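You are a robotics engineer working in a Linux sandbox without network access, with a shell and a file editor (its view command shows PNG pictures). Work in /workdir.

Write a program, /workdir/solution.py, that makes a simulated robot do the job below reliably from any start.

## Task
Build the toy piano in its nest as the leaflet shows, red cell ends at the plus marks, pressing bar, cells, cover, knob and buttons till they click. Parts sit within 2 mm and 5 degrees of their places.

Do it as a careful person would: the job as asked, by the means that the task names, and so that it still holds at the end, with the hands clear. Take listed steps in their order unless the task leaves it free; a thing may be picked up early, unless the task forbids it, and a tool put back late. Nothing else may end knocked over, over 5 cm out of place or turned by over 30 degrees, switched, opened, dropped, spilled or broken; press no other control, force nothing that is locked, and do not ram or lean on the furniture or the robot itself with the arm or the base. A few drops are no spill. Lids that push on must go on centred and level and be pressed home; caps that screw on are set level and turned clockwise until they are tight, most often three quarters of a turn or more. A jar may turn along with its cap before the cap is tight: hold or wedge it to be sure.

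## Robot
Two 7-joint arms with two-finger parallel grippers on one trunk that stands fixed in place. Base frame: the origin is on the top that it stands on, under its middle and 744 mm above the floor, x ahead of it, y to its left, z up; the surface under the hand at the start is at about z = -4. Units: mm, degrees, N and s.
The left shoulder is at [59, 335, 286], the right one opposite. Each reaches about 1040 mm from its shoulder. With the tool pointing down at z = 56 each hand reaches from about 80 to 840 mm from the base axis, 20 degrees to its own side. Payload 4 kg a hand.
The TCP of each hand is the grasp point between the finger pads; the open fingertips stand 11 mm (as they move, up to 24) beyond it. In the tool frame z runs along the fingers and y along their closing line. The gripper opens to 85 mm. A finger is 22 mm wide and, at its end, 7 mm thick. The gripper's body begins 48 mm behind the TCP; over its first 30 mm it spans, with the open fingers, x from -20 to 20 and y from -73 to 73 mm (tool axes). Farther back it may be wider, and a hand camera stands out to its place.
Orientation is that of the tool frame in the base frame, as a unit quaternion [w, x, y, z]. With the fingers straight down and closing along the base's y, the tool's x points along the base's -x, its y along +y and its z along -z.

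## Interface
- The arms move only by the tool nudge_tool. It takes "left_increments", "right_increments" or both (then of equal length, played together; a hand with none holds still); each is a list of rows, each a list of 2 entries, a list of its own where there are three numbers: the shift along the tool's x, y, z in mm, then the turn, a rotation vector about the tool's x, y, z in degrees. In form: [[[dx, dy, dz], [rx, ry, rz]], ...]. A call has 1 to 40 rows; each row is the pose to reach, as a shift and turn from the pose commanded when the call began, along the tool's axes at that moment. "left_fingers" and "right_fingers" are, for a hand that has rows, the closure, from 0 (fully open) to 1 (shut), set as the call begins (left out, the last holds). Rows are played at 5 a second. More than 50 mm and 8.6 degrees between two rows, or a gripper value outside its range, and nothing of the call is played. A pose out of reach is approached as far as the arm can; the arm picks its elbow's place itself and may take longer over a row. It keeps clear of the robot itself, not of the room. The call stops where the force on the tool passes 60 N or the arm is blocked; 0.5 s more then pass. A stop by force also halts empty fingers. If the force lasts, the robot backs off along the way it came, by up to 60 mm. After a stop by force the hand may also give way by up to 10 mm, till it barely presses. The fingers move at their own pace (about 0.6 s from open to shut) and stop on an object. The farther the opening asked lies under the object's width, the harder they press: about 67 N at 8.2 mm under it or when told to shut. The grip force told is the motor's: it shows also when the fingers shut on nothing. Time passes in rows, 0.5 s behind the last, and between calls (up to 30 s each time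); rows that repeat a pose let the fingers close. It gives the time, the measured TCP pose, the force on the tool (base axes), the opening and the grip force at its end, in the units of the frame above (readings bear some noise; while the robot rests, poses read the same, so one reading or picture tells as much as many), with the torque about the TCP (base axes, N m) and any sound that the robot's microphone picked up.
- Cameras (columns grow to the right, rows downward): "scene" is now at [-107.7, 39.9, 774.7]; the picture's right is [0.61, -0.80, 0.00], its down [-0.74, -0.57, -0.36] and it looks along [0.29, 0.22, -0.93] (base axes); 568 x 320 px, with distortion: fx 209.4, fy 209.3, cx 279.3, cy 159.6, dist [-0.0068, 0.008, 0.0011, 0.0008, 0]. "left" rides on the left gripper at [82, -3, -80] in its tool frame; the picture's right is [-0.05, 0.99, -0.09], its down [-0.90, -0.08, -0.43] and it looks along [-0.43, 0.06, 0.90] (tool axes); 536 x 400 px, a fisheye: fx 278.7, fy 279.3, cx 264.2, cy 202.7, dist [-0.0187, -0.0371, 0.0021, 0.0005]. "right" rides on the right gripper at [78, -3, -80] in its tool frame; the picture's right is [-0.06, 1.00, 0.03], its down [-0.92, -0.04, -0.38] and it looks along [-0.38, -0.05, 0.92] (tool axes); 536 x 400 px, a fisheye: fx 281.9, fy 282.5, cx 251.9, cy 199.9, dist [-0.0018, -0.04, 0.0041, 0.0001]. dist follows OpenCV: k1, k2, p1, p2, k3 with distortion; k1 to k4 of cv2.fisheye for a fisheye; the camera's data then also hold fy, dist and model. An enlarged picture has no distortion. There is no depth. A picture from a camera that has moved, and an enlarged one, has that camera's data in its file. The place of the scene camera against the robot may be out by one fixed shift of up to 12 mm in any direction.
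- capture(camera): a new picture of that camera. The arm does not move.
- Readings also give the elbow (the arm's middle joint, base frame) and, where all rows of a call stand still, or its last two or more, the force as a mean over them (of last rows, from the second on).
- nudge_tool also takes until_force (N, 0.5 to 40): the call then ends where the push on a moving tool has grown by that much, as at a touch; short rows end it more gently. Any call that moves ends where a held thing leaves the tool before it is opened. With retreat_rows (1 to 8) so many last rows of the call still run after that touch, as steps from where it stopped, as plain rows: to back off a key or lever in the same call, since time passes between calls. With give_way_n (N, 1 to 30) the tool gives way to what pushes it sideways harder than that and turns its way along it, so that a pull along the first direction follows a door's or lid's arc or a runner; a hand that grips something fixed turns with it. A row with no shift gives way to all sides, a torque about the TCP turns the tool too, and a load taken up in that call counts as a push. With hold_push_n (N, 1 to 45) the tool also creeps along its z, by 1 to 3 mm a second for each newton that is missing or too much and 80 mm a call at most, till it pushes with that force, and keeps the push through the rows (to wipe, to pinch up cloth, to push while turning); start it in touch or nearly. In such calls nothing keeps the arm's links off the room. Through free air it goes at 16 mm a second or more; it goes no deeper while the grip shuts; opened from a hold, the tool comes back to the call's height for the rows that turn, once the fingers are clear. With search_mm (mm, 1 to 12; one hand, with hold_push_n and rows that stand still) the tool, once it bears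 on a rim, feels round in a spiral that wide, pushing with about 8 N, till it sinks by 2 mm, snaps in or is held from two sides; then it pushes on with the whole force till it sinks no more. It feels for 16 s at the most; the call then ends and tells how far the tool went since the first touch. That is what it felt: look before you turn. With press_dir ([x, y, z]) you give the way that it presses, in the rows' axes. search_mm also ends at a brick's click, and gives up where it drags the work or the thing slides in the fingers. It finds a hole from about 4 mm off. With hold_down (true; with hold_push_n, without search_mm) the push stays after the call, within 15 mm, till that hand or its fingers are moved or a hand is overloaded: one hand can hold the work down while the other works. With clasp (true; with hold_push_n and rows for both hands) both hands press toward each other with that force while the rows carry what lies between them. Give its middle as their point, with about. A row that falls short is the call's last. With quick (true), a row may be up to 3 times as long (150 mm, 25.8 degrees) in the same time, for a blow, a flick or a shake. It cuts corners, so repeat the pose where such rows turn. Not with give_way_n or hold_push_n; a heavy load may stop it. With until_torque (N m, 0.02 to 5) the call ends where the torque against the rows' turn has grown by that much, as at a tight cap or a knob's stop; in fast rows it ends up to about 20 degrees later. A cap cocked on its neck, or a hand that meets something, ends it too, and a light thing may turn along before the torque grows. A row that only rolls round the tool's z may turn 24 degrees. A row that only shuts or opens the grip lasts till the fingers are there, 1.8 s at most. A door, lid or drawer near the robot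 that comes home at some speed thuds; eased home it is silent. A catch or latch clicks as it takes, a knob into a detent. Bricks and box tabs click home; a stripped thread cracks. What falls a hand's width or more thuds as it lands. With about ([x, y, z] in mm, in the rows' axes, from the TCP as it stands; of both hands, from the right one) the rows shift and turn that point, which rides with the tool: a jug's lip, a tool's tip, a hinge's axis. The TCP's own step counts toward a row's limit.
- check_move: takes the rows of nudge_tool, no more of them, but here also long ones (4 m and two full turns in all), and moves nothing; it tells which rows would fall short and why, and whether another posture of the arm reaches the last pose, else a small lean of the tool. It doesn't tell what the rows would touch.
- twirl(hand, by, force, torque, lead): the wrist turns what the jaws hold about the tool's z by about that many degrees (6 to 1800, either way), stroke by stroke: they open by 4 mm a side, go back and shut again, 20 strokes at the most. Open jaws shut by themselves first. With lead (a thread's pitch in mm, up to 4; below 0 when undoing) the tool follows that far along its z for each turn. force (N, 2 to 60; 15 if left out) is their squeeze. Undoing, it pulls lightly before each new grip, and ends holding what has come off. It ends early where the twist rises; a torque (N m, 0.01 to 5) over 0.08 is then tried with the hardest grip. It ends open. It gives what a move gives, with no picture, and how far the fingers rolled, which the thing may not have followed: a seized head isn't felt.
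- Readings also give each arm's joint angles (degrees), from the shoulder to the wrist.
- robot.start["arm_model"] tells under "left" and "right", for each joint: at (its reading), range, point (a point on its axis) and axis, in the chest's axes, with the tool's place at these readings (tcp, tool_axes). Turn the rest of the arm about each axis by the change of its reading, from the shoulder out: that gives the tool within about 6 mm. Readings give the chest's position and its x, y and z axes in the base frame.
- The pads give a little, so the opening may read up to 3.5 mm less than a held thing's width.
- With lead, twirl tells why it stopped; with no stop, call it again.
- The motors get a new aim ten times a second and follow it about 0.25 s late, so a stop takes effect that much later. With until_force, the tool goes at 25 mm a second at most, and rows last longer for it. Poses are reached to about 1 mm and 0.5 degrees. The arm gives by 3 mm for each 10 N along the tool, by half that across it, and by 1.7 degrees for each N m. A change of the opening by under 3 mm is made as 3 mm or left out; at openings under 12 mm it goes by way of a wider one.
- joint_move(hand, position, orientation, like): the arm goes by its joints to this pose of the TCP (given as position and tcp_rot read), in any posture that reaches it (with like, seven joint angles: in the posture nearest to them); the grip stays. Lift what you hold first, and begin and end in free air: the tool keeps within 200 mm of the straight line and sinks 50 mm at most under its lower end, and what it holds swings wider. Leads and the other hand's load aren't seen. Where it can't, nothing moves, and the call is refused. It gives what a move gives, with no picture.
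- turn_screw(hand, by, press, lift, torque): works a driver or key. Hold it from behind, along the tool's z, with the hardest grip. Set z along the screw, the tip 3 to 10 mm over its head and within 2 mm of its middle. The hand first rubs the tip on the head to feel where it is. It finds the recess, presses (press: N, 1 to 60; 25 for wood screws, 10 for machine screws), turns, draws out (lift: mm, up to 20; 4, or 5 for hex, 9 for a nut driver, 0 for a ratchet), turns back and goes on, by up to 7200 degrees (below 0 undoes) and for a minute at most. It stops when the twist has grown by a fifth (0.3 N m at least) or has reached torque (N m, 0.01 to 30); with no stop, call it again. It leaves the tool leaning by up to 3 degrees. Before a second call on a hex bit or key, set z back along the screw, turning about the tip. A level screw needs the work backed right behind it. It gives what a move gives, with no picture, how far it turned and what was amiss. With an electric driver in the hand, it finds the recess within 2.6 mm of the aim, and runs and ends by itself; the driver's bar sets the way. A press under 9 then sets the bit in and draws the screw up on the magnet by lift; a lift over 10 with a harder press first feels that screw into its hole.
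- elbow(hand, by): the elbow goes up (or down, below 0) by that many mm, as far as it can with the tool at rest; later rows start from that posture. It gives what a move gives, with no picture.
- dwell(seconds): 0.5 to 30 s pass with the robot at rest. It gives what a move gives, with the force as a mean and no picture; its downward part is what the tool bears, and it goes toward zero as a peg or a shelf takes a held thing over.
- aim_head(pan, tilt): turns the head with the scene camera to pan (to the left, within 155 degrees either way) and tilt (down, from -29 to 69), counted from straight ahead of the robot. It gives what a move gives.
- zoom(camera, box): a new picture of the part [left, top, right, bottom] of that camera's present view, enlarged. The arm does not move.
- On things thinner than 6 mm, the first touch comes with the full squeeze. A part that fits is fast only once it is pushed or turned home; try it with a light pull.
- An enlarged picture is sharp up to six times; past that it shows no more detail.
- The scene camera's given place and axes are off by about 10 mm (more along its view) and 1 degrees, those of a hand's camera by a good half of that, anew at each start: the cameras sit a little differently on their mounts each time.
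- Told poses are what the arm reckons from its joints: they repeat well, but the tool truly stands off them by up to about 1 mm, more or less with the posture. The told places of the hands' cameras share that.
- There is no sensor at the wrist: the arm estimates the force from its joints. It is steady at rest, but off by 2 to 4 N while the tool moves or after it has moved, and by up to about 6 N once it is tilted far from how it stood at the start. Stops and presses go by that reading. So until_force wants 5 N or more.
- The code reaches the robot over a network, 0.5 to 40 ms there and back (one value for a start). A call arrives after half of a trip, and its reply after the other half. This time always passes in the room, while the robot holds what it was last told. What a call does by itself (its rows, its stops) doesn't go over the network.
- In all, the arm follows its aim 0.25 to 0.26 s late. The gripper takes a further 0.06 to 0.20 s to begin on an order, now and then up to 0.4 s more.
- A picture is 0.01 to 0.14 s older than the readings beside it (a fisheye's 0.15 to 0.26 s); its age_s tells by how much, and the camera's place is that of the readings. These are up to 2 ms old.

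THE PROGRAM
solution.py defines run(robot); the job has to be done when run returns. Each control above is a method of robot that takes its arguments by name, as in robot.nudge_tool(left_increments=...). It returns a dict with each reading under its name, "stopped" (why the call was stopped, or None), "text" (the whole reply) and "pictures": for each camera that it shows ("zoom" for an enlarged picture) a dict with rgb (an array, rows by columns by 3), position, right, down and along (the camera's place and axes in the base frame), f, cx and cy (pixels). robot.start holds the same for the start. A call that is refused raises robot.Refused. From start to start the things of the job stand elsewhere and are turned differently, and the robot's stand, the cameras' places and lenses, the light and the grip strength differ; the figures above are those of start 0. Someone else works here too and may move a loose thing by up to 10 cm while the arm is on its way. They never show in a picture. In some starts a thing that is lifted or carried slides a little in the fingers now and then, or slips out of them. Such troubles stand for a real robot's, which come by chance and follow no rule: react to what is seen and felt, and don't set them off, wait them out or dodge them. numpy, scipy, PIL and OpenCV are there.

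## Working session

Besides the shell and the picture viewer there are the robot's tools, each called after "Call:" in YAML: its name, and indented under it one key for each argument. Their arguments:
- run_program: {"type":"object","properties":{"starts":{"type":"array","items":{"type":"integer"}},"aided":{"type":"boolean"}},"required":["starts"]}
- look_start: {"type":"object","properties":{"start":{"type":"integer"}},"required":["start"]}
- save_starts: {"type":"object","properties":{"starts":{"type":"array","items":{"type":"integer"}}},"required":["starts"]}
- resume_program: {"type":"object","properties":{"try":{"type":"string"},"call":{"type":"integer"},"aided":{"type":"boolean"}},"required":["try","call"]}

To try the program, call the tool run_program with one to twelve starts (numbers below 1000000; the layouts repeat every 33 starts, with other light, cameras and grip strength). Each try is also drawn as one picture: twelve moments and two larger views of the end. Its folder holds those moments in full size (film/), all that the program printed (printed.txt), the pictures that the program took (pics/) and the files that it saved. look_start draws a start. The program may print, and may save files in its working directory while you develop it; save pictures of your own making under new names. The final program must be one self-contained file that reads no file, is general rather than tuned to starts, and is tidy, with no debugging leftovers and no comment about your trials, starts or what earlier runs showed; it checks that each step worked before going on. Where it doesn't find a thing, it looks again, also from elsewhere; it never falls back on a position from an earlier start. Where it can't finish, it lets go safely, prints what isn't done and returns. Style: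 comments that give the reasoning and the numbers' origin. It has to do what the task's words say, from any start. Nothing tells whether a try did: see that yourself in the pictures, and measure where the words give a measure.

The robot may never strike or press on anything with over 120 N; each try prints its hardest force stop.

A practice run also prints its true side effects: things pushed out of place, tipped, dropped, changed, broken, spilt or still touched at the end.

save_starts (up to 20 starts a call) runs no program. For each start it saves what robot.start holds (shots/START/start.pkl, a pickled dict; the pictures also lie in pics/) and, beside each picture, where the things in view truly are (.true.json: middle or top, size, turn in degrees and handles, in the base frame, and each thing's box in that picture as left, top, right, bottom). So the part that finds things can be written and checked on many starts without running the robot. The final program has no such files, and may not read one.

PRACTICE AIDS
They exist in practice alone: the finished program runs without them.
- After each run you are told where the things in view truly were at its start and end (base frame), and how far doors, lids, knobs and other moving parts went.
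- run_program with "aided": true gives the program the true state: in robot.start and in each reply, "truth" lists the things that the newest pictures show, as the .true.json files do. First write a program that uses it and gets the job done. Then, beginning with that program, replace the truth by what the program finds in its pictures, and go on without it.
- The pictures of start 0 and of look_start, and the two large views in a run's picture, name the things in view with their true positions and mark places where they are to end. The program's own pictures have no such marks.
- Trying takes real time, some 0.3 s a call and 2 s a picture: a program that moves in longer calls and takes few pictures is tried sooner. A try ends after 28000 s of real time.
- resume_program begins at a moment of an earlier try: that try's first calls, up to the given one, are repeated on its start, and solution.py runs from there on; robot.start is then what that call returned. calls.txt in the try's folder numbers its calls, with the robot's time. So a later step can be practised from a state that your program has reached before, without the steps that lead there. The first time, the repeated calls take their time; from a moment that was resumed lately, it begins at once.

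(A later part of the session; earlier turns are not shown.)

```bash
cd /workdir && cat src/a_geom.py src/b_shape.py src/c_models.py
```

```text
import itertools
from dataclasses import dataclass, field, replace

import cv2
import numpy as np
from scipy.optimize import linear_sum_assignment
from scipy.spatial.transform import Rotation

# ---------------------------------------------------------------------------
# Poses. A pose is a 4 x 4 matrix in mm; angles are in degrees.
# ---------------------------------------------------------------------------
X, Y, Z = np.eye(3)


def unit(v):
    return v / np.maximum(np.linalg.norm(v, axis=-1, keepdims=True), 1e-12)


def wrap(angle):
    return (np.asarray(angle) + 180.0) % 360.0 - 180.0


def shift(x, y=None, z=None):
    T = np.eye(4)
    T[:3, 3] = x if y is None else (x, y, z)
    return T


def turn(rotvec):
    T = np.eye(4)
    T[:3, :3] = cv2.Rodrigues(np.radians(np.asarray(rotvec, float)))[0]
    return T


def inv(T):
    U = np.eye(4)
    U[:3, :3] = T[:3, :3].T
    U[:3, 3] = -T[:3, :3].T @ T[:3, 3]
    return U


def apply(T, points):
    return np.asarray(points, float) @ T[:3, :3].T + T[:3, 3]


def rotvec(T):
    return Rotation.from_matrix(T[:3, :3]).as_rotvec(degrees=True)


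def yaw_of(T):
    return float(np.degrees(np.arctan2(T[1, 0], T[0, 0])))


def tilt_of(T):
    return float(np.degrees(np.arccos(np.clip(T[2, 2], -1, 1))))


def flat(x, y, z, yaw):
    return shift(x, y, z) @ turn(Z * yaw)


def gap(A, B):
    """Distance and angle between two poses."""
    return np.linalg.norm(A[:3, 3] - B[:3, 3]), np.linalg.norm(rotvec(inv(A) @ B))


def blend(A, B, t):
    T = A @ turn(rotvec(inv(A) @ B) * t)
    T[:3, 3] = A[:3, 3] * (1 - t) + B[:3, 3] * t
    return T


# ---------------------------------------------------------------------------
# Wire models: points along the edges of a thing, and the solids that hide them.
# ---------------------------------------------------------------------------
class Shape:
    """Each edge point has a place, a tangent, the normals of its two faces and a rounding radius.

    Opposite normals mark the axis of a cylinder, whose outline depends on the eye.
    """

    def __init__(self, step=1.5):
        self.step = step
        self.rows = np.zeros((0, 14))
        self.boxes = []
        self.drums = []

    def add(self, place, tangent, n1, n2, radius=0.0, side=0.0):
        columns = [np.broadcast_to(np.asarray(a, float), place.shape) for a in (place, tangent, n1, n2)]
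        self.rows = np.vstack([self.rows, np.hstack(columns + [np.tile([radius, side], (len(place), 1))])])

    def line(self, a, b, n1=Z, n2=Z, radius=0.0, side=0.0, step=None):
        a, b = np.array(a, float), np.array(b, float)
        count = max(1, int(np.linalg.norm(b - a) / (step or self.step) + 0.37))
        t = (np.arange(count)[:, None] + 0.5) / count
        self.add(a + t * (b - a), unit(b - a), n1, n2, radius, side)

    def circle(self, centre, r, slope1=90, slope2=90, axis=2, rounding=0.0, arc=(0, 360)):
        """A face's slope is its normal's angle: 0 outward, 90 along the axis, 180 inward."""
        w, u, v = np.roll(np.eye(3), -axis, axis=0)
        count = max(8, int(np.radians(arc[1] - arc[0]) * r / self.step + 0.37))
        t = np.radians(arc[0] + (arc[1] - arc[0]) * (np.arange(count)[:, None] + 0.5) / count)
        out = u * np.cos(t) + v * np.sin(t)
        n1, n2 = (out * np.cos(a) + w * np.sin(a) for a in np.radians([slope1, slope2]))
        self.add(np.array(centre, float) + r * out, np.cross(w, out), n1, n2, rounding)

    def outline(self, corners):
        for a, b in zip(corners, corners[1:] + corners[:1]):
            self.line(a, b, step=0.8)

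    def box(self, lo, hi, rounding=0.0, foot=True, edges=True, step=None):
        ends = np.array([lo, hi], float)
        self.boxes.append((ends[0] + 0.3 * rounding, ends[1] - 0.3 * rounding))
        if not edges:
            return
        for k, a, b in itertools.product(range(3), (0, 1), (0, 1)):
            i, j = (k + 1) % 3, (k + 2) % 3
            n1, n2 = np.eye(3)[i] * (2 * a - 1), np.eye(3)[j] * (2 * b - 1)
            if (n1 + n2)[2] < 0 and not foot:
                continue
            edge = ends.copy()
            edge[:, i], edge[:, j] = ends[a, i], ends[b, j]
            edge[:, k] += (rounding, -rounding)
            self.line(*edge, n1, n2, rounding, step=step)

    def drum(self, foot, r, length, axis=2, solid=True, step=None):
        foot, w = np.array(foot, float), np.eye(3)[axis]
        for side in (-1, 1):
            self.line(foot, foot + w * length, w, -w, r, side, step)
        if solid:
            self.drums.append((foot, r, length, axis))

    def pin(self, x, y, z0, z1, r, tip_r, cone):
        """A peg with a conical tip."""
        self.drum((x, y, z0), r, z1 - z0 - cone, step=1.0)
        self.circle((x, y, z1), tip_r, 90, 30)

    def seen_from(self, eye):
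        """The points as they show from there, whether a face shows there, and whether they are outline."""
        place, tangent, n1, n2 = (self.rows[:, i:i + 3] for i in (0, 3, 6, 9))
        radius, side = self.rows[:, 12:13], self.rows[:, 13]
        core = place - radius * (n1 + n2)
        ray = eye - core
        ray -= tangent * np.sum(ray * tangent, axis=1, keepdims=True)
        front1, front2 = (np.sum(ray * n, axis=1) > radius[:, 0] for n in (n1, n2))
        across = np.cross(tangent, unit(ray))
        across *= np.where(side != 0, side, np.sign(np.sum(across * (n1 + n2), axis=1)))[:, None]
        lean = np.minimum(radius / np.linalg.norm(ray, axis=1, keepdims=True), 1.0)
        across = across * np.sqrt(1 - lean ** 2) + unit(ray) * lean
        outline = (side != 0) | (front1 != front2)
        points = core + radius * np.where(outline[:, None], across, unit(n1 + n2))
        return points, np.where(side != 0, lean[:, 0] < 1, front1 | front2), outline

    def hides(self, points, eye, margin=-0.15):
        """Whether the solids, grown by the margin, lie between the points and the eye."""
        ray = eye - points
        ray[np.abs(ray) < 1e-9] = 1e-9
        hidden = np.zeros(len(points), bool)
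        for lo, hi in self.boxes:
            a, b = (lo - margin - points) / ray, (hi + margin - points) / ray
            hidden |= np.maximum(np.minimum(a, b).max(1), 0) < np.minimum(np.maximum(a, b).min(1), 1)
        for foot, r, length, axis in self.drums:
            rest = [k for k in range(3) if k != axis]
            p, d = (points - foot)[:, rest], ray[:, rest]
            dd = np.sum(d * d, axis=1)
            middle = -np.sum(p * d, axis=1) / dd
            half = np.sqrt(np.maximum(middle ** 2 - (np.sum(p * p, axis=1) - (r + margin) ** 2) / dd, 0))
            a = (foot[axis] - margin - points[:, axis]) / ray[:, axis]
            b = (foot[axis] + length + margin - points[:, axis]) / ray[:, axis]
            enter = np.maximum(np.maximum(np.minimum(a, b), middle - half), 0)
            hidden |= enter < np.minimum(np.minimum(np.maximum(a, b), middle + half), 1)
        return hidden


@dataclass
class Body:
    """A shape at a pose, with its scale and, once fitted, the share of its edge points that were found."""
    shape: Shape
    pose: np.ndarray
    scale: float = 1.0
    score: float = 0.0
    count: int = 0
    spread: np.ndarray = None

    def local(self, points):
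        return apply(inv(self.pose), points) / self.scale

    def world(self, points):
        return apply(self.pose, np.asarray(points, float) * self.scale)


# ---------------------------------------------------------------------------
# The kit, measured from enlarged pictures at scale 1 (key pitch 28 mm). All its parts
# share one scale. Base frame: origin on the floor under the middle of the row of key
# pins, x to the player's right, y away from the player.
# ---------------------------------------------------------------------------
KEY_X = (np.arange(8) - 3.5) * 28.0
CELL_X = (-36.0, 18.0, 72.0)
SOCKET_X = (-40.0, 0.0, 40.0)
MARK_X, MARK_Y = 17.2, 60.0     # polarity marks, from the middle of their cell's place
FLOOR_HEIGHT = 10.6             # the base's floor above the table


def base_shape():
    s = Shape()

    def blade(x, y, w, length, top):
        s.box((x - w, y - length, 0), (x + w, y + length, top - 2), edges=False)
        s.line((x, y - length, top), (x, y + length, top))
        for a in (-1, 1):
            s.line((x + a * w, y - length, 0), (x + a * w, y + length, 0), X * a, -Z)
            for b in (-1, 1):
                s.line((x + a * w, y + b * length, 0), (x + a * w, y + b * length, top - 2), X * a, Y * b)

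    s.box((-108, -5.9, 0), (108, 5.9, 12.8), step=3)
    for x in KEY_X:
        s.pin(x, 0, 12.8, 25.05, 1.97, 1, 1.8)
    for x in np.arange(-112, 113, 28):
        blade(x, -45, 0.6, 4, 19.7)
    for x in (-100, -56, 0, 56, 100):
        s.box((x - 1.9, -82, 0), (x + 1.9, -62, 2.05))
    for g in (-1, 1):
        s.pin(g * 56, -72, 2, 12.65, 1.97, 1, 1.8)
        for x, y, r, shoulder, tip in ((116, 0, 5, 25.6, 33.1), (118, -26, 4, 14.85, 22.05),
                                       (118, 66, 4, 14.85, 22.05)):
            s.drum((g * x, y, 0), r, shoulder)
            s.circle((g * x, y, shoulder), r, 90, 0)
            s.pin(g * x, y, shoulder, tip, 1.97, 1, 2)
    for x in (-63, -9, 45, 99):
        blade(x, 41, 1, 5, 16.1)
    for middle, g in itertools.product(CELL_X, (-1, 1)):
        x = middle + g * 18
        s.box((x - 2, 33.4, 0), (x + 2, 48.6, 3.8))
        s.box((x - 2, 31.35, 0), (x + 2, 33.4, 12.1))
        s.box((x - 2, 48.6, 0), (x + 2, 50.65, 12.1))
        # Only the stroke that plus and minus share: which is which is read from their colour.
        s.outline([(middle + g * MARK_X + a * 4.9, MARK_Y + b, 0) for a, b in ((1, 1), (-1, 1), (-1, -1), (1, -1))])
    s.circle((-96, 39, 6), 22.8, 90, 0)
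    s.circle((-96, 39, 6), 21.3, 90, 180)
    s.circle((-96, 39, 0), 22.8, -90, 0)
    for lo, hi in (((-128, -99), (-125.3, 75)), ((125.3, -99), (128, 75)),
                   ((-128, -99), (128, -96.6)), ((-128, 72.6), (128, 75))):
        s.box(lo + (0,), hi + (16.2,), edges=False)
    return s


def board_shape():
    s = Shape(1.0)
    s.box((-112.9, -11, 0), (112.9, 11, 1.6), step=3)
    for x in KEY_X:
        s.circle((x, 0, 1.6), 5)
    for x in (-56, 56):
        s.circle((x, 0, 1.6), 2.3, 90, 180)
    return s


def strip_shape(curl=0.0):
    """The rubber strip, with its ends bent up (or down, below 0) by curl degrees."""
    s = Shape(1.0)
    s.box((-110, -8, 0), (110, 8, 2.8), step=2.5)
    s.boxes.clear()
    for x in KEY_X:
        s.circle((x, 0, 8.8), 4.8, 90, 10)
        s.circle((x, 0, 2.8), 6.0, -90, 10)
    for x in (-56, 56):
        s.circle((x, 0, 2.8), 2.35, 90, 180)
    # Under its own weight a beam's slope grows fastest near the middle and levels off outward.
    along = np.linspace(-110, 110, 221)
    slope = np.radians(curl) * np.sign(along) * (1 - (1 - np.abs(along) / 110) ** 3)
    line = np.cumsum(np.column_stack([np.cos(slope), 0 * slope, np.sin(slope)]), axis=0)
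    line = (line + line[::-1] * (-1, 1, 1)) / 2
    line -= line[110]

    def bent(points):
        angle = np.interp(points[:, 0], along, slope)
        spin = Rotation.from_rotvec(-angle[:, None] * Y)
        middle = np.column_stack([np.interp(points[:, 0], along, c) for c in line.T])
        return middle + spin.apply(points * (0, 1, 1)), spin

    s.rows[:, :3], spin = bent(s.rows[:, :3])
    for i in (3, 6, 9):
        s.rows[:, i:i + 3] = spin.apply(s.rows[:, i:i + 3])
    for p in bent(np.outer(np.arange(-100, 101, 20), X))[0]:
        s.box(p + (-10, -8, 1), p + (10, 8, 1.4), edges=False)
    s.drums += [(p, 4.3, 7.3, 2) for p in bent(np.outer(KEY_X, X))[0]]
    return s


def key_shape():
    """Origin under the pin hole; the body lies toward -y."""
    s = Shape(1.0)
    s.box((-12.9, -95, 0), (12.9, -39, 14), 2.0, step=1.5)
    s.box((-4.05, -41, 0), (4.05, -9, 13.75), 0.45)
    s.box((-3.1, -10, 0), (3.1, -3, 8))
    s.step = 0.6
    s.drum((0, 0, 0), 5.95, 8)
    s.circle((0, 0, 8), 5.95, 90, 0, arc=(-55, 235))
    s.circle((0, 0, 0), 5.95, -90, 0, arc=(-55, 235))
    s.circle((0, 0, 8), 2.35, 90, 180)
    return s


def bar_shape():
    s = Shape(0.6)
    s.box((-122, -7, 0), (122, 7, 8), 1.2, step=1.5)
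    for x in (-116, 116):
        s.circle((x, 0, 8), 2.2, 90, 180)
    return s


def speaker_shape():
    s = Shape(1.0)
    s.drum((0, 0, 0), 19.8, 12)
    s.circle((0, 0, 0), 19.8, -90, 0)
    s.circle((0, 0, 12), 19.8, 90, 0)
    return s


def cell_shape():
    """Origin in the middle, the red end toward +x."""
    s = Shape(0.8)
    s.drum((-25.2, 0, 0), 7.13, 49.2, axis=0)
    s.circle((-25.2, 0, 0), 7.13, -90, 0, axis=0, rounding=0.4)
    s.circle((24, 0, 0), 7.13, 90, 0, axis=0, rounding=0.4)
    s.circle((7.9, 0, 0), 7.13, 0, 0, axis=0)
    return s


def cap_shape(r, shoulder, top_r, height):
    """A button or the knob: a drum with a chamfered top."""
    s = Shape(0.7)
    s.drum((0, 0, 0), r, shoulder)
    s.drums.append((np.zeros(3), top_r, height, 2))
    s.circle((0, 0, 0), r, -90, 0)
    s.circle((0, 0, shoulder), r, 40, 0)
    s.circle((0, 0, height), top_r, 40, 90)
    return s


def cover_shape():
    """Origin on the top face."""
    s = Shape(1.2)
    s.box((-127.4, -55, -22), (127.4, 57, 0), edges=False)
    s.line((-127, -55, 0), (127, -55, 0), Z, -Y, step=3)
    for g in (-1, 1):
        s.line((g * 127.4, -55, 0), (g * 127.4, 46, 0), Z, X * g, step=3)
    for r, count in ((0, 1), (7, 6), (14, 12), (21, 18)):
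        for a in np.arange(count) * 2 * np.pi / count:
            s.circle((-91.2 + r * np.cos(a), 16 + r * np.sin(a), 0), 1.65)
    for i in range(7):
        a = np.radians(200 - 37 * i)
        s.circle((94 + 19 * np.cos(a), 8 + 19 * np.sin(a), 0), 0.78 + 0.25 * i)
    s.box((-45, 5, -3), (45, 13.6, 24), edges=False)
    for x in SOCKET_X:
        s.circle((x, -33, 6), 11.85, 90, 0)
        s.circle((x, -33, 6), 10.35, 90, 180)
    s.pin(94, 8, 0, 9, 2.9, 1.95, 2)
    s.circle((94, 8, 0), 2.9, -90, 0)
    return s


def fingertip(opening):
    """How far the tips stand beyond the TCP: the pads swing on links 57.5 mm long."""
    return np.sqrt(57.49 ** 2 - (opening / 2 - 5.6) ** 2) - 33.0


def gripper_shape(opening):
    """The pads (22 x 37.3 x 6.6 mm) with their edges, and rough solids for the rest, in the tool frame."""
    s = Shape(0.8)
    tip = fingertip(opening)
    for g in (-1, 1):
        def slab(half_x, y0, y1, z0, z1):
            a, b = sorted(g * (opening / 2 + y) for y in (y0, y1))
            s.box((-half_x, a, tip - z1), (half_x, b, tip - z0), edges=False)

        slab(10.9, 0, 6.6, 0, 37.3)
        slab(8, 6.6, 14.5, 7, 45)
        slab(19, 1.5, 17, 40, 110)
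        slab(14, 10, 42, 40, 110)
        face, seam, back = (g * (opening / 2 + y) for y in (0, 1.57, 6.6))
        for x, y, n1, n2 in ((10.9, face, X, -g * Y), (10.9, seam, X, X), (10.9, back, X, g * Y),
                             (-10.9, face, -X, -g * Y)):
            s.line((x, y, tip - 37.3), (x, y, tip - 4), n1, n2)
        s.line((-7, face, tip), (7, face, tip), Z, -g * Y, step=0.5)
        s.line((-10.9, face, tip - 37.3), (10.9, face, tip - 37.3), -Z, -g * Y)
        s.line((10.9, face, tip - 37.3), (10.9, back, tip - 37.3), -Z, X, step=0.5)
    s.box((-38, -45, -150), (38, 45, -52), edges=False)
    return s
```

```bash
cd /workdir && cat src/d_vision.py src/e_detect.py
```

```text
# ---------------------------------------------------------------------------
# Pictures, and fitting the wire models to their edges.
# ---------------------------------------------------------------------------
def camera_pose(picture):
    T = shift(picture["position"])
    axes = np.column_stack([picture["right"], picture["down"], picture["along"]])
    T[:3, :3] = Rotation.from_matrix(axes).as_matrix()
    return T


def sample(image, uv):
    grid = uv.reshape(uv.shape[0], -1, 2).astype(np.float32)
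    values = cv2.remap(image, grid, None, cv2.INTER_LINEAR, borderMode=cv2.BORDER_REPLICATE)
    return values.reshape(uv.shape[:-1] + image.shape[2:])


class View:
    """An enlarged picture (which has no distortion) with its camera's pose and what blocks its sight."""

    def __init__(self, picture, pose, blockers=()):
        self.rgb = picture["rgb"]
        self.f = picture["f"]
        self.centre = np.array([picture["cx"], picture["cy"]])
        self.size = np.array(self.rgb.shape[1::-1])
        self.pose = pose
        self.blockers = list(blockers)
        self.smooth = cv2.GaussianBlur(self.rgb.astype(np.float32), (0, 0), 0.8)

    @property
    def eye(self):
        return self.pose[:3, 3]

    def project(self, points):
        q = apply(inv(self.pose), points)
        depth = np.maximum(q[..., 2], 1.0)
        return self.f * q[..., :2] / depth[..., None] + self.centre, depth

    def shows(self, uv, border=3):
        return np.all((uv > border) & (uv < self.size - 1 - border), axis=-1)

    def on_level(self, uv, z):
        """Where the rays of these pixels meet the level z."""
        xy = (np.asarray(uv, float) - self.centre) / self.f
        ray = np.concatenate([xy, np.ones(xy.shape[:-1] + (1,))], axis=-1) @ self.pose[:3, :3].T
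        return self.eye + ray * ((z - self.eye[2]) / np.minimum(ray[..., 2:], -0.05))

    def blocked(self, points, others=(), margin=0.7):
        hidden = np.zeros(len(points), bool)
        for body in self.blockers + list(others):
            hidden |= body.shape.hides(body.local(points), body.local(self.eye), margin)
        return hidden


@dataclass
class Edges:
    """The edge points of a body that a view shows, each with the picture's edges across it."""
    view: View
    index: np.ndarray
    points: np.ndarray
    uv: np.ndarray
    normal: np.ndarray
    mm_per_px: np.ndarray
    outline: np.ndarray
    offsets: np.ndarray = None
    strength: np.ndarray = None

    def moved(self, body):
        """How far each point goes along its normal, in pixels, when the body stands so."""
        return np.sum((self.view.project(body.world(self.points))[0] - self.uv) * self.normal, axis=1)


def visible_edges(body, view, others=()):
    eye = body.local(view.eye)
    points, facing, outline = body.shape.seen_from(eye)
    # A rounded edge is sharp only as an outline; seen face on, its place depends on the light.
    facing &= outline | (body.shape.rows[:, 12] < 0.7)
    uv, depth = view.project(body.world(points))
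    index = np.flatnonzero(facing & view.shows(uv) & (depth > 20))
    index = index[~body.shape.hides(points[index], eye)]
    index = index[~view.blocked(body.world(points[index]), others)]
    along = view.project(body.world(points[index] + 0.1 * body.shape.rows[index, 3:6]))[0] - uv[index]
    lengthwise = np.linalg.norm(along, axis=1) * depth[index] / view.f > 0.025
    index, along = index[lengthwise], unit(along[lengthwise])
    return Edges(view, index, points[index], uv[index], along[:, ::-1] * (1, -1), depth[index] / view.f,
                 outline[index])


def find_edges(edges, reach, keep=6):
    """Notes the sharpest colour steps within reach (mm) across each edge point."""
    half = int(np.clip(reach / np.median(edges.mm_per_px), 3, 70)) + 2
    steps = np.arange(-half, half + 1)
    line = edges.uv[:, None] + steps[None, :, None] * edges.normal[:, None]
    along = (edges.normal[:, ::-1] * (1, -1))[:, None]
    profile = sum(sample(edges.view.smooth, line + along * k) for k in (-1.2, 0, 1.2)) / 3
    slope = np.linalg.norm(profile[:, 2:] - profile[:, :-2], axis=2) / 2
    before, middle, after = slope[:, :-2], slope[:, 1:-1], slope[:, 2:]
    peaks = np.where((middle >= before) & (middle > after), middle, 0)
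    where = steps[2:-2] + 0.5 * (before - after) / np.minimum(before - 2 * middle + after, -1e-6) * (peaks > 0)
    best = np.argsort(-peaks, axis=1)[:, :keep]
    edges.offsets = np.take_along_axis(where, best, axis=1)
    # Grain makes steps of about 1 grey level a pixel; from about 4 on, a step is surely an edge.
    peaks = np.take_along_axis(peaks, best, axis=1)
    edges.strength = peaks ** 2 / (peaks ** 2 + 2.5 ** 2) * (0.6 + 0.4 * peaks / (peaks + 10))
    return edges


def nearest_edges(edges, moved, width):
    """For each point, the miss (mm) to its likeliest edge, and that edge's weight."""
    miss = (edges.offsets - moved[:, None]) * edges.mm_per_px[:, None]
    width = np.maximum(width, 0.7 * edges.mm_per_px)[:, None]
    weight = edges.strength * np.exp(-0.5 * (miss / width) ** 2)
    best = np.argmax(weight, axis=1)[:, None]
    return np.take_along_axis(miss, best, 1)[:, 0], np.take_along_axis(weight, best, 1)[:, 0]


def nudged(body, x):
    """The body shifted and turned along its own axes, and scaled."""
    return replace(body, pose=body.pose @ shift(x[:3]) @ turn(x[3:6]), scale=body.scale + x[6])


def fit(body, views, doubt, others=(), search=None, widths=(1.2, 0.6, 0.3, 0.2)):
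    """Moves the body until its edges lie on those of the views.

    doubt: how far its x, y, z, three turns and scale may be off (0: not at all).
    search: ranges of the same seven values to be tried out in full beforehand.
    """
    doubt = np.array(doubt, float)
    free = np.flatnonzero(doubt)
    x = np.zeros(7)

    def gather(reach):
        here = nudged(body, x)
        found = [visible_edges(here, view, others) for view in views]
        found = [find_edges(e, reach) for e in found if len(e.index) > 3]
        slopes = [np.column_stack([e.moved(nudged(body, x + 1e-3 * row)) for row in np.eye(7)]) * 1e3
                  for e in found]
        return found, slopes

    if search is not None:
        tries = np.array(list(itertools.product(*[np.atleast_1d(r) for r in search])), np.float32)
        found, slopes = gather(1.0)
        if found:
            reach = max(np.percentile((np.abs(J) @ np.abs(tries).max(0)) * e.mm_per_px, 90)
                        for e, J in zip(found, slopes))
            x = tries[np.argmax(sum(votes(find_edges(e, reach + 1, 12), J, tries, widths[0] * 0.6)
                                    for e, J in zip(found, slopes)))].astype(float)
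    for width in widths:
        found, slopes = gather(2.5 * width)
        if not found:
            return replace(body, score=0.0, count=0)
        J = np.vstack([J * e.mm_per_px[:, None] for e, J in zip(found, slopes)])[:, free]
        # An edge is placed to about a pixel, and neighbouring points err alike: hence 0.3 mm at best.
        noise = np.concatenate([np.hypot(0.3, 1.5 * e.mm_per_px) for e in found])
        begin = x.copy()
        for _ in range(5):
            pairs = [nearest_edges(e, S @ (x - begin), width) for e, S in zip(found, slopes)]
            miss, weight = (np.concatenate(a) for a in zip(*pairs))
            weighted = J.T * (weight / noise ** 2)
            normal = weighted @ J + np.diag(doubt[free] ** -2)
            x[free] += np.linalg.solve(normal, weighted @ miss - x[free] / doubt[free] ** 2)
    spread = np.zeros(7)
    spread[free] = np.sqrt(np.diag(np.linalg.inv(normal)))
    return replace(nudged(body, x), score=float(np.mean(weight > 0.15)), count=len(weight), spread=spread)


def votes(edges, slopes, tries, width):
    """For each small move to be tried, how well the edge points would then meet the picture's edges."""
    some = slice(None, None, max(1, len(edges.index) // 250))
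    steps = np.arange(-72, 73)
    width = np.maximum(width / edges.mm_per_px[some], 1.0)[:, None, None]
    table = np.max(edges.strength[some, :, None]
                   * np.exp(-0.5 * ((edges.offsets[some, :, None] - steps) / width) ** 2), axis=1)
    total = np.zeros(len(tries))
    for row, slope in zip(table, slopes[some].astype(np.float32)):
        total += row[np.clip(np.rint(tries @ slope).astype(int) + 72, 0, 144)]
    return total


def span(reach, step):
    count = int(round(reach / step))
    return np.arange(-count, count + 1) * step


# ---------------------------------------------------------------------------
# Finding things roughly: their silhouettes are tried on a picture laid out flat.
# ---------------------------------------------------------------------------
class Plan:
    """A view laid out on the level z, north up being +y, within reach of a middle."""

    def __init__(self, view, z, middle, reach, cell):
        self.view, self.z, self.cell = view, z, cell
        corners = view.on_level(np.array([(0, 0), (1, 0), (0, 1), (1, 1)]) * view.size, z)[:, :2]
        self.origin = np.maximum(corners.min(0), np.asarray(middle[:2]) - reach)
        end = np.maximum(np.minimum(corners.max(0), np.asarray(middle[:2]) + reach), self.origin + 8 * cell)
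        x, y = np.meshgrid(*(np.arange(a, b, cell) for a, b in zip(self.origin, end)))
        self.uv = view.project(np.dstack([x, y, np.full_like(x, z)]))[0]
        self.valid = view.shows(self.uv, 1)

    def lay(self, image):
        return sample(image, self.uv)

    def sources(self, likeness, soft):
        """The divergence of the likeness's gradient, clipped so that every clear edge counts alike.

        Its sum over a silhouette is the length of outline along which likeness falls outward.
        """
        image = cv2.GaussianBlur(self.lay(likeness.astype(np.float32)), (0, 0), 0.9)
        gy, gx = np.gradient(image)
        weight = self.valid / (np.hypot(gx, gy) + soft)
        return -(np.gradient(gx * weight, axis=1) + np.gradient(gy * weight, axis=0)).astype(np.float32)


def solid_corners(shape):
    """For each solid of a shape, points whose hull it is."""
    found = [np.array(list(itertools.product(*zip(lo, hi)))) for lo, hi in shape.boxes]
    t = np.linspace(0, 2 * np.pi, 16, endpoint=False)[:, None]
    for foot, r, length, axis in shape.drums:
        w, u, v = np.roll(np.eye(3), -axis, axis=0)
        ring = foot + r * (u * np.cos(t) + v * np.sin(t))
        found.append(np.vstack([ring, ring + w * length]))
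    return found


def stencil(plan, body, solids, half):
    """The body's silhouette on the plan, in a square around the body's origin."""
    fine = np.zeros((4 * (2 * half + 1),) * 2, np.uint8)
    eye = plan.view.eye
    for corners in solids:
        p = body.world(corners)
        shadow = eye[:2] + (p - eye)[:, :2] * (plan.z - eye[2]) / (p[:, 2:] - eye[2])
        px = ((shadow - body.pose[:2, 3]) / plan.cell + half + 0.5) * 4 - 0.5
        cv2.fillConvexPoly(fine, cv2.convexHull(np.rint(px).astype(np.int32)), 255)
    return cv2.resize(fine, None, fx=0.25, fy=0.25, interpolation=cv2.INTER_AREA).astype(np.float32) / 255


def match_outline(plan, sources, body, reach, yaws, count=1):
    """The best places within reach of the body's for its silhouette, each scored from 0 to 1."""
    solids = solid_corners(body.shape)
    half = int((max(np.linalg.norm(c, axis=1).max() for c in solids) * body.scale + 15) / plan.cell)
    wide = half + int(reach / plan.cell)
    at = np.rint((body.pose[:2, 3] - plan.origin) / plan.cell)
    window = cv2.warpAffine(sources, np.float32([[1, 0, wide - at[0]], [0, 1, wide - at[1]]]), (2 * wide + 1,) * 2)
    best = best_yaw = -1.0
    for yaw in yaws:
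        mask = stencil(plan, replace(body, pose=flat(*body.pose[:3, 3], yaw)), solids, half)
        score = cv2.matchTemplate(window, mask, cv2.TM_CCORR) / np.hypot(*np.gradient(mask)).sum()
        best, best_yaw = np.maximum(best, score), np.where(score > best, yaw, best_yaw)
    found = []
    for _ in range(count):
        _, score, _, peak = cv2.minMaxLoc(best)
        x, y = plan.origin + (at + peak - (wide - half)) * plan.cell
        found.append(replace(body, pose=flat(x, y, body.pose[2, 3], best_yaw[peak[::-1]]), score=score))
        cv2.circle(best, peak, int(20 / plan.cell), -1.0, -1)
    return found
```

```bash
cd /workdir && cat dev/lib.py dev/lib0.py dev/t1.py
```

```text
import glob,pickle,sys,time,json
exec(''.join(open(f).read() for f in sorted(glob.glob('/workdir/src/*.py'))))
np.set_printoptions(suppress=True,linewidth=170,precision=2)
def draw(v,bodies,sc=1.0,others=(),flip=True,text=''):
    im=cv2.resize(v.rgb[:,:,::-1],None,fx=sc,fy=sc,interpolation=cv2.INTER_CUBIC if sc>=1 else cv2.INTER_AREA)
    for b in bodies:
        e=visible_edges(b,v,others)
        if len(e.index)<1: continue
        find_edges(e,1); m,w=nearest_edges(e,np.zeros(len(e.uv)),.2)
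        for u,k in zip(e.uv,w): cv2.circle(im,tuple(int(round(((x+.5)*sc-.5)*8)) for x in u),5,(0,255,0) if k>.15 else (0,0,255),-1,cv2.LINE_AA,3)
    if flip: im=im[::-1,::-1].copy()
    cv2.putText(im,text,(3,14),0,0.5,(0,255,255),1); return im
def mont(name,ims,cols):
    ims=list(ims); H=max(i.shape[0] for i in ims);W=max(i.shape[1] for i in ims)
    ims=[cv2.copyMakeBorder(i,0,H-i.shape[0],0,W-i.shape[1],0) for i in ims]
    while len(ims)%cols: ims.append(ims[0]*0)
    cv2.imwrite('/workdir/v/'+name+'.png',np.vstack([np.hstack(ims[i:i+cols]) for i in range(0,len(ims),cols)]))
def truth(s): return json.load(open(f'/workdir/shots/{s%33}/pics/000_scene.true.json'))['things']
SC=np.load('/workdir/dev/scales.npy')
import numpy as np, cv2, pickle, json
from scipy.spatial.transform import Rotation as Rot

def quat_R(q): return Rot.from_quat([q[1],q[2],q[3],q[0]]).as_matrix()
def Rz(a): return Rot.from_euler('z',a,degrees=True).as_matrix()
def Ry(a): return Rot.from_euler('y',a,degrees=True).as_matrix()
def Rx(a): return Rot.from_euler('x',a,degrees=True).as_matrix()
DOWN=np.diag([-1.,1,-1])
class Bot:
    def __init__(s,robot):
        s.r=robot; s.last=robot.start; s.n=0
    def pose(s,h): return np.array(s.last[h+'_position'],float),quat_R(s.last[h+'_tcp_rot'])
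    def go(s,h,p,R,fing=None,step=45,**kw):
        p0,R0=s.pose(h)
        d=R0.T@(np.array(p,float)-p0); rv=Rot.from_matrix(R0.T@R).as_rotvec(degrees=True)
        n=int(max(1,np.ceil(np.linalg.norm(d)/step),np.ceil(np.linalg.norm(rv)/8)))
        rows=[[list(d*(i+1)/n),list(rv*(i+1)/n)] for i in range(n)]
        a={h+'_increments':rows}
        if fing is not None: a[h+'_fingers']=fing
        s.last=s.r.nudge_tool(**a,**kw)
        print(h,'->',np.round(p,1),s.last[h+'_position'],s.last['stopped'],s.last['time'])
        return s.last
    def save(s,name,rep):
        pickle.dump(rep,open(name+'.pkl','wb'))
def proj(c,P):
    P=np.atleast_2d(P).astype(float)
    q=(P-c['position'])@np.array([c['right'],c['down'],c['along']]).T
    if c.get('model')=='fisheye':
        r=np.hypot(q[:,0],q[:,1]); th=np.arctan2(r,q[:,2]); k=c['dist']
        td=th*(1+k[0]*th**2+k[1]*th**4+k[2]*th**6+k[3]*th**8)
        s=td/np.maximum(r,1e-9)
        return np.c_[c['f']*q[:,0]*s+c['cx'],c['fy']*q[:,1]*s+c['cy']]
    return np.c_[c['f']*q[:,0]/q[:,2]+c['cx'],c.get('fy',c['f'])*q[:,1]/q[:,2]+c['cy']]
class Bot2(Bot):
    def __init__(s,robot):
        Bot.__init__(s,robot); s.mount={}; s.log=[]
        for h in ('left','right'):
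            c=robot.start['pictures'][h]; p,R=s.pose(h)
            s.mount[h]=dict(c,position=R.T@(c['position']-p),right=R.T@c['right'],down=R.T@c['down'],along=R.T@c['along'])
    def cam(s,h):
        if h=='scene': return s.r.start['pictures']['scene']
        p,R=s.pose(h); m=s.mount[h]
        return dict(m,position=p+R@m['position'],right=R@m['right'],down=R@m['down'],along=R@m['along'])
    def zoom(s,h,P,half,tag=''):
        c=s.cam(h); u=proj(c,P)[0]; d=np.linalg.norm(np.array(P)-c['position'])
        w=half/d*c['f']; H,W=c['rgb'].shape[:2]
        box=[int(max(0,u[0]-w)),int(max(0,u[1]-w)),int(min(W,u[0]+w)),int(min(H,u[1]+w))]
        r=s.r.zoom(camera=h,box=box); z=r['pictures']['zoom']
        print('zoom',len(s.log),tag,box,r['text'],z['f'],z['cx'],z['cy'],z['rgb'].shape,z['along'],c['along'].round(4))
        cv2.imwrite(f'z{len(s.log):02d}_{tag}.png',z['rgb'][:,:,::-1])
        s.log.append(dict(z,tag=tag,hand=h,pose=s.pose(h) if h!='scene' else None)); pickle.dump(s.log,open('log.pkl','wb'))
    def view(s,h,P,dist,yaw=0,pitch=0,roll=0,off=12,**kw):
        R=Rz(yaw)@Rx(roll)@Ry(pitch)@DOWN; m=s.mount[h]
        a=R@(m['along']*np.cos(np.radians(off))-m['down']*np.sin(np.radians(off)))
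        s.go(h,np.array(P)-a*dist-R@m['position'],R,**kw); s.last=s.r.dwell(seconds=0.5)
def unit(v): return v/np.linalg.norm(v,axis=-1,keepdims=True)
def wrap(a): return (np.asarray(a)+180)%360-180
class Kin:
    def __init__(s,start,h):
        m=start['arm_model'][h]; s.m=m; s.chest=np.array(start['chest position'])
        P=np.array(m['point'])+s.chest; s.sg=1 if h=='left' else -1
        s.S=np.r_[P[0,:2],P[1,2]]; s.a=np.linalg.norm(P[3]-P[1]); s.b=np.linalg.norm(P[5]-P[3]); s.c=np.linalg.norm(m['tcp']+s.chest-P[5])
    def fk(s,q):
        m=s.m; R=np.eye(3);t=np.zeros(3)
        for i in range(7):
            r=Rot.from_rotvec(unit(np.array(m['axis'][i]))*(q[i]-m['at'][i]),degrees=True).as_matrix(); p=np.array(m['point'][i])
            t=t+R@(p-r@p);R=R@r
        return R@m['tcp']+t+s.chest,R@np.array(m['tool_axes']).T
    def ik(s,p,R,sw=0,flip=1):
        W=p-s.c*R[:,2]-s.S; d=np.linalg.norm(W); u=W/d
        c4=(d*d-s.a**2-s.b**2)/(2*s.a*s.b)
        if abs(c4)>1: return None
        up=unit(np.array([0,0,1.])-u*u[2]); up=Rot.from_rotvec(u*sw,degrees=True).apply(up)
        x=(d*d+s.a**2-s.b**2)/(2*d); E=u*x+up*np.sqrt(s.a**2-x*x)
        z=E/s.a; y=unit(np.cross(E,W-E)); A=np.c_[np.cross(y,z),y,z]
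        e=Rot.from_matrix(A).as_euler('ZYZ',degrees=True); q4=np.degrees(np.arccos(c4))
        w=Rot.from_matrix((A@Ry(q4)).T@R).as_euler('ZYZ',degrees=True)
        if abs(w[0])>90 and flip==1 or flip==-1 and abs(w[0])<90: w=np.array([w[0]+180,-w[1],w[2]+180])
        return wrap([-s.sg*e[0],e[1],s.sg*e[2],q4,s.sg*w[0],w[1],s.sg*(w[2]+180)])
def quat(R):
    q=Rot.from_matrix(R).as_quat(); return [float(x) for x in (q[3],q[0],q[1],q[2])]
import time
class Bot3(Bot2):
    def __init__(s,robot):
        Bot2.__init__(s,robot); s.K={h:Kin(robot.start,h) for h in ('left','right')}
    def jm(s,h,p,R):
        p=np.array(p,float)
        for sw in (0,20,-20,40,-40):
            q=s.K[h].ik(p,R,sw)
            if q is not None and abs(q[6])<168 and abs(q[5])<114 and q[3]<143: break
        else: print('unreach',h,p); return False
        try:
            s.last=s.r.joint_move(hand=h,position=list(p),orientation=quat(R),like=list(q)); return True
        except s.r.Refused as e: print('refused',h,p,q.round(),e); return False
    def view(s,h,P,dist,yaw=0,pitch=0,roll=0,off=12):
        R=Rz(yaw)@Rx(roll)@Ry(pitch)@DOWN; m=s.mount[h]
        a=R@(m['along']*np.cos(np.radians(off))-m['down']*np.sin(np.radians(off)))
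        if not s.jm(h,np.array(P)-a*dist-R@m['position'],R): return False
        s.last=s.r.dwell(seconds=0.5); return True
    def grip(s,h,f):
        s.last=s.r.nudge_tool(**{h+'_increments':[[[0,0,0],[0,0,0]]]*2,h+'_fingers':f}); print('grip',f,s.last[h+'_opening'],s.last[h+'_grip_force'])
    def zoom(s,h,P,half,tag=''):
        c=s.cam(h); u=proj(c,P)[0]; d=np.linalg.norm(np.array(P)-c['position'])
        w=half/d*c['f']; H,W=c['rgb'].shape[:2]
        box=[int(max(0,u[0]-w)),int(max(0,u[1]-w)),int(min(W,u[0]+w)),int(min(H,u[1]+w))]
        try: r=s.r.zoom(camera=h,box=box)
        except s.r.Refused as e: print(e); return
        z=r['pictures']['zoom']
        cv2.imwrite(f'z{len(s.log):03d}_{tag}.png',z['rgb'][:,:,::-1])
        s.log.append(dict(z,tag=tag,hand=h,box=box,pose=s.pose(h) if h!='scene' else None,opening=s.last.get(h+'_opening'),q=s.last.get(h+'_joint angles')))
def nest_rough(c):
    hsv=cv2.cvtColor(c['rgb'],cv2.COLOR_RGB2HSV); m=((hsv[...,0]>88)&(hsv[...,0]<112)&(hsv[...,1]>80)).astype(np.uint8)
    n,l,st,_=cv2.connectedComponentsWithStats(m); y,x=np.nonzero(l==1+np.argmax(st[1:,4]))
    d=c['along']+np.outer((x-c['cx'])/c['f'],c['right'])+np.outer((y-c['cy'])/c['f'],c['down'])
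    P=c['position']+d*((12-c['position'][2])/d[:,2])[:,None]
    (cx,cy),(w,h),a=cv2.minAreaRect(P[:,:2].astype(np.float32))
    return np.array([cx,cy,5]),(a+45)%90-45
exec(open('/workdir/dev/lib.py').read())
blk=Shape(); blk.box((-128,-99,0),(128,75,16),edges=False); out={}
for s in range(33):
    c=pickle.load(open(f'shots/{s}/start.pkl','rb'))['pictures']['scene']; v=View(c,camera_pose(c)); t=time.time()
    r,g,b=v.smooth.transpose(2,0,1); L=np.clip(((b-r)/(b+r+10)-.1)/.1,0,1)*(g>r)
    T=truth(s); tz=T[-1]['foot_top_z'][0]
    pl=Plan(v,tz+20,(350,100),500,3); S=pl.sources(L,.08)
    B=match_outline(pl,S,Body(blk,flat(350,100,tz+10,0),SC[s]),420,-90+span(40,2))[0]; out[s]=B.pose
    def rr(p): p=B.world(p); return '%d/%d'%(np.hypot(p[0]-60,p[1]-330),np.hypot(p[0]-60,p[1]+330))
    print(s,'%.2f'%B.score,B.pose[:2,3].round(),round(yaw_of(B.pose)+90),'board',rr((0,-72,0)),'k1',rr((-98,-24,0)),'k4',rr((0,-24,0)),'k8',rr((98,-24,0)),'spk',rr((-96,39,0)),'cov',rr((0,27,0)),'rack',[(B.local(np.array(T[i]['centre']))*SC[s])[:2].round().tolist() for i in(0,11)],'%.1f'%(time.time()-t))
pickle.dump(out,open('dev/nests.pkl','wb'))
```

View /workdir/start0/pics/000_scene.png

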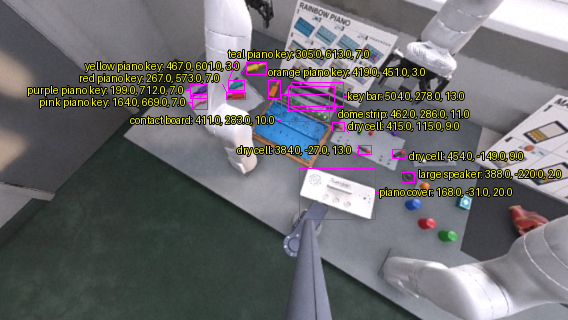

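```bash
cd /workdir && ls v runs/008_start34 | head -150 | tr '\n' ' '; sed -n '/^def run/,$p' solution.py; cat dev/pm.py | sed -n '100,174p'
```

```text
runs/008_start34: calls.txt film film.png log.pkl pics printed.txt solution.py z000_base.png z001_base.png z002_base.png z003_base.png z004_base.png z005_base.png z006_base.png z007_base.png z008_base.png z009_base.png z010_base.png z011_base.png z012_base.png z013_base.png z014_base.png z015_base.png z016_base.png z017_base.png z018_base.png z019_base.png z020_base.png z021_fing.png z022_fing.png z023_fing.png z024_fing.png z025_fing.png z026_fing.png z027_rack.png z028_rack.png z029_rack.png z030_rack.png z031_rack.png z032_rack.png z033_rack.png z034_rack.png z035_rack.png z036_rack.png z037_rack.png z038_rack.png z039_key.png z040_key.png z041_key.png z042_key.png z043_key.png z044_base.png z045_base.png z046_base.png z047_base.png z048_base.png z049_base.png z050_base.png z051_base.png z052_base.png z053_base.png z054_base.png z055_base.png z056_base.png z057_base.png z058_base.png z059_base.png z060_base.png z061_base.png z062_fing.png z063_fing.png z064_fing.png z065_fing.png z066_fing.png z067_fing.png z068_small.png z069_cell.png z070_small.png z071_small.png z072_spk.png z073_small.png z074_cell.png z075_small.png z076_small.png z077_spk.png z078_small.png z079_cell.png z080_small.png z081_small.png z082_spk.png z083_cover.png z084_cover.png z085_cover.png z086_cover.png z087_cover.png z088_cover.png z089_cover.png z090_cover.png z091_cover.png z092_cover.png z093_cover.png z094_cover.png z095_cover.png z096_cover.png z097_cover.png  v: a.png b.png c.png m0.png m1.png m2.png def run(robot):
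    b=Bot3(robot); T=robot.start['truth']
    N,a=nest_rough(robot.start['pictures']['scene']); print(N,a)
    park={'left':[330,560,250],'right':[330,-560,250]}
    b.jm('right',park['right'],DOWN)
    for h,sg in (('left',1),('right',-1)):
        for yaw,pitch,roll,d in ((0,0,0,210),(-100,0,0,200),(-150,0,0,170),(160,15,0,190),(110,10,15,170),(-100,-25,0,200),(0,-25,-15,180)):
            if b.view(h,N,d,yaw=a+sg*yaw,pitch=pitch,roll=roll*sg,off=14):
                b.zoom(h,N,120,'base')
                for y in (-70,70): b.zoom(h,N+Rz(a)@[10,y,0],60,'base')
        b.jm(h,[330,sg*(230 if h=='left' else 330),70] if 0 else [400,sg*(230 if h=='left' else 330),70],Rz(30*sg)@DOWN)
        for f in (0,0.4,0.6,0.8,0.9,1):
            b.grip(h,f); p,R=b.pose(h); b.zoom(h,p-R[:,2]*3,max(28,b.last[h+'_opening']/2+20),'fing')
        b.grip(h,0)
        b.jm(h,[400,sg*230,170],Rz(30*sg)@DOWN)
        if h=='left':
            for yaw,pitch in ((0,0),(-90,0),(-170,0),(0,-25)):
                if b.view(h,np.array(T[1]['centre'])+[-15,0,0],190,yaw=yaw,pitch=pitch,off=15):
                    b.zoom(h,T[1]['centre'],130,'rack')
                    for y in (-70,70): b.zoom(h,np.array(T[1]['centre'])+[0,y,0],70,'rack')
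            for yaw,pitch in ((20,0),(-70,-20),(-170,0),(120,0),(50,-20)):
                if b.view(h,T[2]['centre'],160,yaw=yaw,pitch=pitch,off=12): b.zoom(h,T[2]['centre'],58,'key')
        else:
            for yaw,pitch in ((-30,-20),(60,0),(170,0)):
                if b.view(h,[450,-350,5],190,yaw=yaw,pitch=pitch,off=12):
                    b.zoom(h,[450,-350,5],120,'small'); b.zoom(h,T[13]['centre'],40,'cell')
                    for y in (-60,40): b.zoom(h,[470,-350+y,5],55,'small')
                if b.view(h,T[10]['centre'],160,yaw=yaw,pitch=pitch,off=12): b.zoom(h,T[10]['centre'],35,'spk')
            b.jm(h,[330,-380,200],Rz(170)@DOWN)
            C=np.array(T[15]['centre'])+[0,0,8]
            for yaw,pitch,roll in ((180,0,0),(90,0,20),(-90,0,-20),(180,-25,0),(130,-20,0),(-130,-20,0)):
                if b.view(h,C,210,yaw=yaw,pitch=pitch,roll=roll,off=14):
                    b.zoom(h,C,135,'cover')
                    for y in (-70,70): b.zoom(h,C+[0,y,0],70,'cover')
        b.jm(h,park[h],DOWN)
    pickle.dump(b.log,open('log.pkl','wb'))
    return d
from scipy.optimize import least_squares
def se(x): return shift(x[:3])@turn(x[3:6])
def handeye(obs,verbose=True):
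    # obs: (body pose by told cam, told cam)
    def res(x):
        C=se(x[:6]);B=obs[0][0]@se(x[6:12]); r=[]
        for P,cam in obs:
            rel=inv(cam)@P; rel[:3,3]*=1+x[12]
            E=inv(B)@cam@C@rel; r+=[*E[:3,3]/.3,*rotvec(E)/.07]
        return np.r_[r,x[:3]/10,x[3:6]/1,x[12]/.02]
    o=least_squares(res,np.zeros(13)); r=o.fun[:-7].reshape(-1,6)*[.3,.3,.3,.07,.07,.07]
    B=obs[0][0]@se(o.x[6:12])
    if verbose: print('corr',o.x[:6],'ds %.4f'%o.x[12],'base',B[:3,3],rotvec(turn(Z*90)@B),'rms',r.std(0),'max',np.abs(r).max(0))
    return se(o.x[:6]),B
KEY=dict(w=13,y0=-96,y1=-40,h=14,r=1.5,sw=4,sy=-8,sh=10,sr=.5,ro=5.5,ri=2.3,rh=6,nw=3)
def key(d):
    p=NS(**d); s=Shape(1.0)
    s.box((-p.w,p.y0,0),(p.w,p.y1,p.h),p.r,step=1.5); s.box((-p.sw,p.y1-2,0),(p.sw,p.sy,p.sh),p.sr); s.box((-p.nw,p.sy-1,0),(p.nw,-3,p.rh))
    s.step=.6; s.drum((0,0,0),p.ro,p.rh); s.circle((0,0,p.rh),p.ro,90,0,arc=(-55,235)); s.circle((0,0,0),p.ro,-90,0,arc=(-55,235)); s.circle((0,0,p.rh),p.ri,90,180)
    return s
BOARD=dict(l=113,w=11,h=1.6,pr=5,hr=2.3,hx=56,pitch=28)
def board(d):
    p=NS(**d); s=Shape(1.0); s.box((-p.l,-p.w,0),(p.l,p.w,p.h),step=3)
    for i in range(8): s.circle(((i-3.5)*p.pitch,0,p.h),p.pr)
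    for g in(-1,1): s.circle((g*p.hx,0,p.h),p.hr,90,180)
    return s
BAR=dict(l=122,w=7,h=8,r=1,hr=2.3,hx=116)
def bar(d):
    p=NS(**d); s=Shape(.7); s.box((-p.l,-p.w,0),(p.l,p.w,p.h),p.r,step=2)
    for g in(-1,1): s.circle((g*p.hx,0,p.h),p.hr,90,180)
    return s
STRIP=dict(l=110,w=8,h=2,r0=5.5,r1=4.5,top=8.8,hr=2.3,hx=56,a=6,b=0,c=0)
def strip(d):
    p=NS(**d); s=Shape(1.0); zf=lambda x:p.a*(x/100)**2+p.b*(x/100)**4+p.c*abs(x/100)**3
    xs=np.linspace(-p.l,p.l,9)
        for g in(-1,1): s.line((a,g*p.w,zf(a)+p.h),(b,g*p.w,zf(b)+p.h),Z,Y*g,step=3); s.line((a,g*p.w,zf(a)),(b,g*p.w,zf(b)),-Z,Y*g,step=3)
    for i in range(8):
        x=(i-3.5)*28; s.circle((x,0,zf(x)+p.top),p.r1,90,0); s.drums.append((np.array([x,0,zf(x)]),p.r1,p.top,2)); s.circle((x,0,zf(x)+p.h),p.r0,-90,5)
    for g in(-1,1): s.circle((g*p.hx,0,p.h+zf(p.hx)),p.hr,90,180); s.line((g*p.l,-p.w,zf(p.l)+p.h),(g*p.l,p.w,zf(p.l)+p.h),Z,X*g)
    return s
CAP=dict(r=8,h=14,rt=6.5,hs=12)
def cap(d):
    p=NS(**d); s=Shape(.8); s.drum((0,0,0),p.r,p.hs); s.circle((0,0,0),p.r,-90,0); s.circle((0,0,p.hs),p.r,45,0); s.circle((0,0,p.h),p.rt,45,90); return s
SPK=dict(r=19.7,h=12.3,rb=19.7)
def spk(d):
    p=NS(**d); s=Shape(1); s.drum((0,0,0),p.r,p.h); s.circle((0,0,0),p.rb,-90,0); s.circle((0,0,p.h),p.r,90,0); return s
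CELL=dict(r=7.1,x0=-25.2,x1=24.3,xb=8.5)
def cell(d):
    p=NS(**d); s=Shape(.8); s.drum((p.x0,0,0),p.r,p.x1-p.x0,axis=0); s.circle((p.x0,0,0),p.r,-90,0,axis=0,rounding=.4); s.circle((p.x1,0,0),p.r,90,0,axis=0,rounding=.4); s.circle((p.xb,0,0),p.r,0,0,axis=0); return s
def top(v,T,w,h,res):
    x,y=np.meshgrid(np.arange(-w,w,res),np.arange(h,-h,-res)); P=apply(T,np.dstack([x,y,0*x])); im=sample(v.rgb,v.project(P)[0])[:,:,::-1].copy()
    for k in range(-int(w)//10*10,int(w),10):
        for j in range(-int(h)//10*10,int(h),10): cv2.circle(im,(int((k+w)/res),int((h-j)/res)),2 if k%50==0 and j%50==0 else 0,(0,0,255),-1)
    return im
def load(run,tag):
    L=pickle.load(open(f'/workdir/runs/{run}/log.pkl','rb')); CC=pickle.load(open('/workdir/dev/cc.pkl','rb'))
    return [mkview(z,CC[run,z['hand']]) for z in L if z['tag']==tag]
COVER=dict(l=128,y0=-56,y1=56,h=22,r=1.5,cr=8,gx=-92,gy=16,g1=7,g2=14,g3=21,gr=1.7,hl=45,hy=8,hw=5,hh=25,hr=2,sp=40,sy=-34,so=12,si=10,sh=6,kx=96,ky=8,kr=3,kh=12,kt=2,ar=19,a0=200,da=-36.67,d0=1,dd=.25)
def cover(d):
    p=NS(**d); s=Shape(1.2)
    s.box((-p.l,p.y0,-p.h),(p.l,p.y1,0),p.r,edges=False)
    s.line((-p.l,p.y0,0),(p.l,p.y0,0),Z,-Y,p.fr,step=4)
    for z,n,r in((0,Z,p.r),(-p.h,-Z,0)):
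        s.line((10-p.l,p.y1,z),(p.l-10,p.y1,z),n,Y,r,step=4)
        for g in(-1,1): s.line((g*p.l,p.y0,z),(g*p.l,p.y1-10,z),n,X*g,r,step=4)
    for r,n in((0,1),(p.g1,6),(p.g2,12),(p.g3,18)):
        for a in np.arange(n)*2*np.pi/n: s.circle((p.gx+r*np.cos(a),p.gy+r*np.sin(a),0),p.gr)
    for i in range(7):
        a=np.radians(p.a0+i*p.da); s.circle((p.kx+p.ar*np.cos(a),p.ky+p.ar*np.sin(a),0),p.d0+i*p.dd)
    s.box((p.hx-p.hl,p.hy-p.hw,-3),(p.hx+p.hl,p.hy+p.hw,p.hh),p.hr,foot=False,step=2)
    for i in(-1,0,1): s.circle((p.sx+i*p.sp,p.sy,p.sh),p.so,90,0); s.circle((p.sx+i*p.sp,p.sy,p.sh),p.si,90,180)
    s.pin(p.qx,p.qy,0,p.kh,p.kr,p.kt,2); s.circle((p.qx,p.qy,0),p.kr,-90,0)
    return s
```

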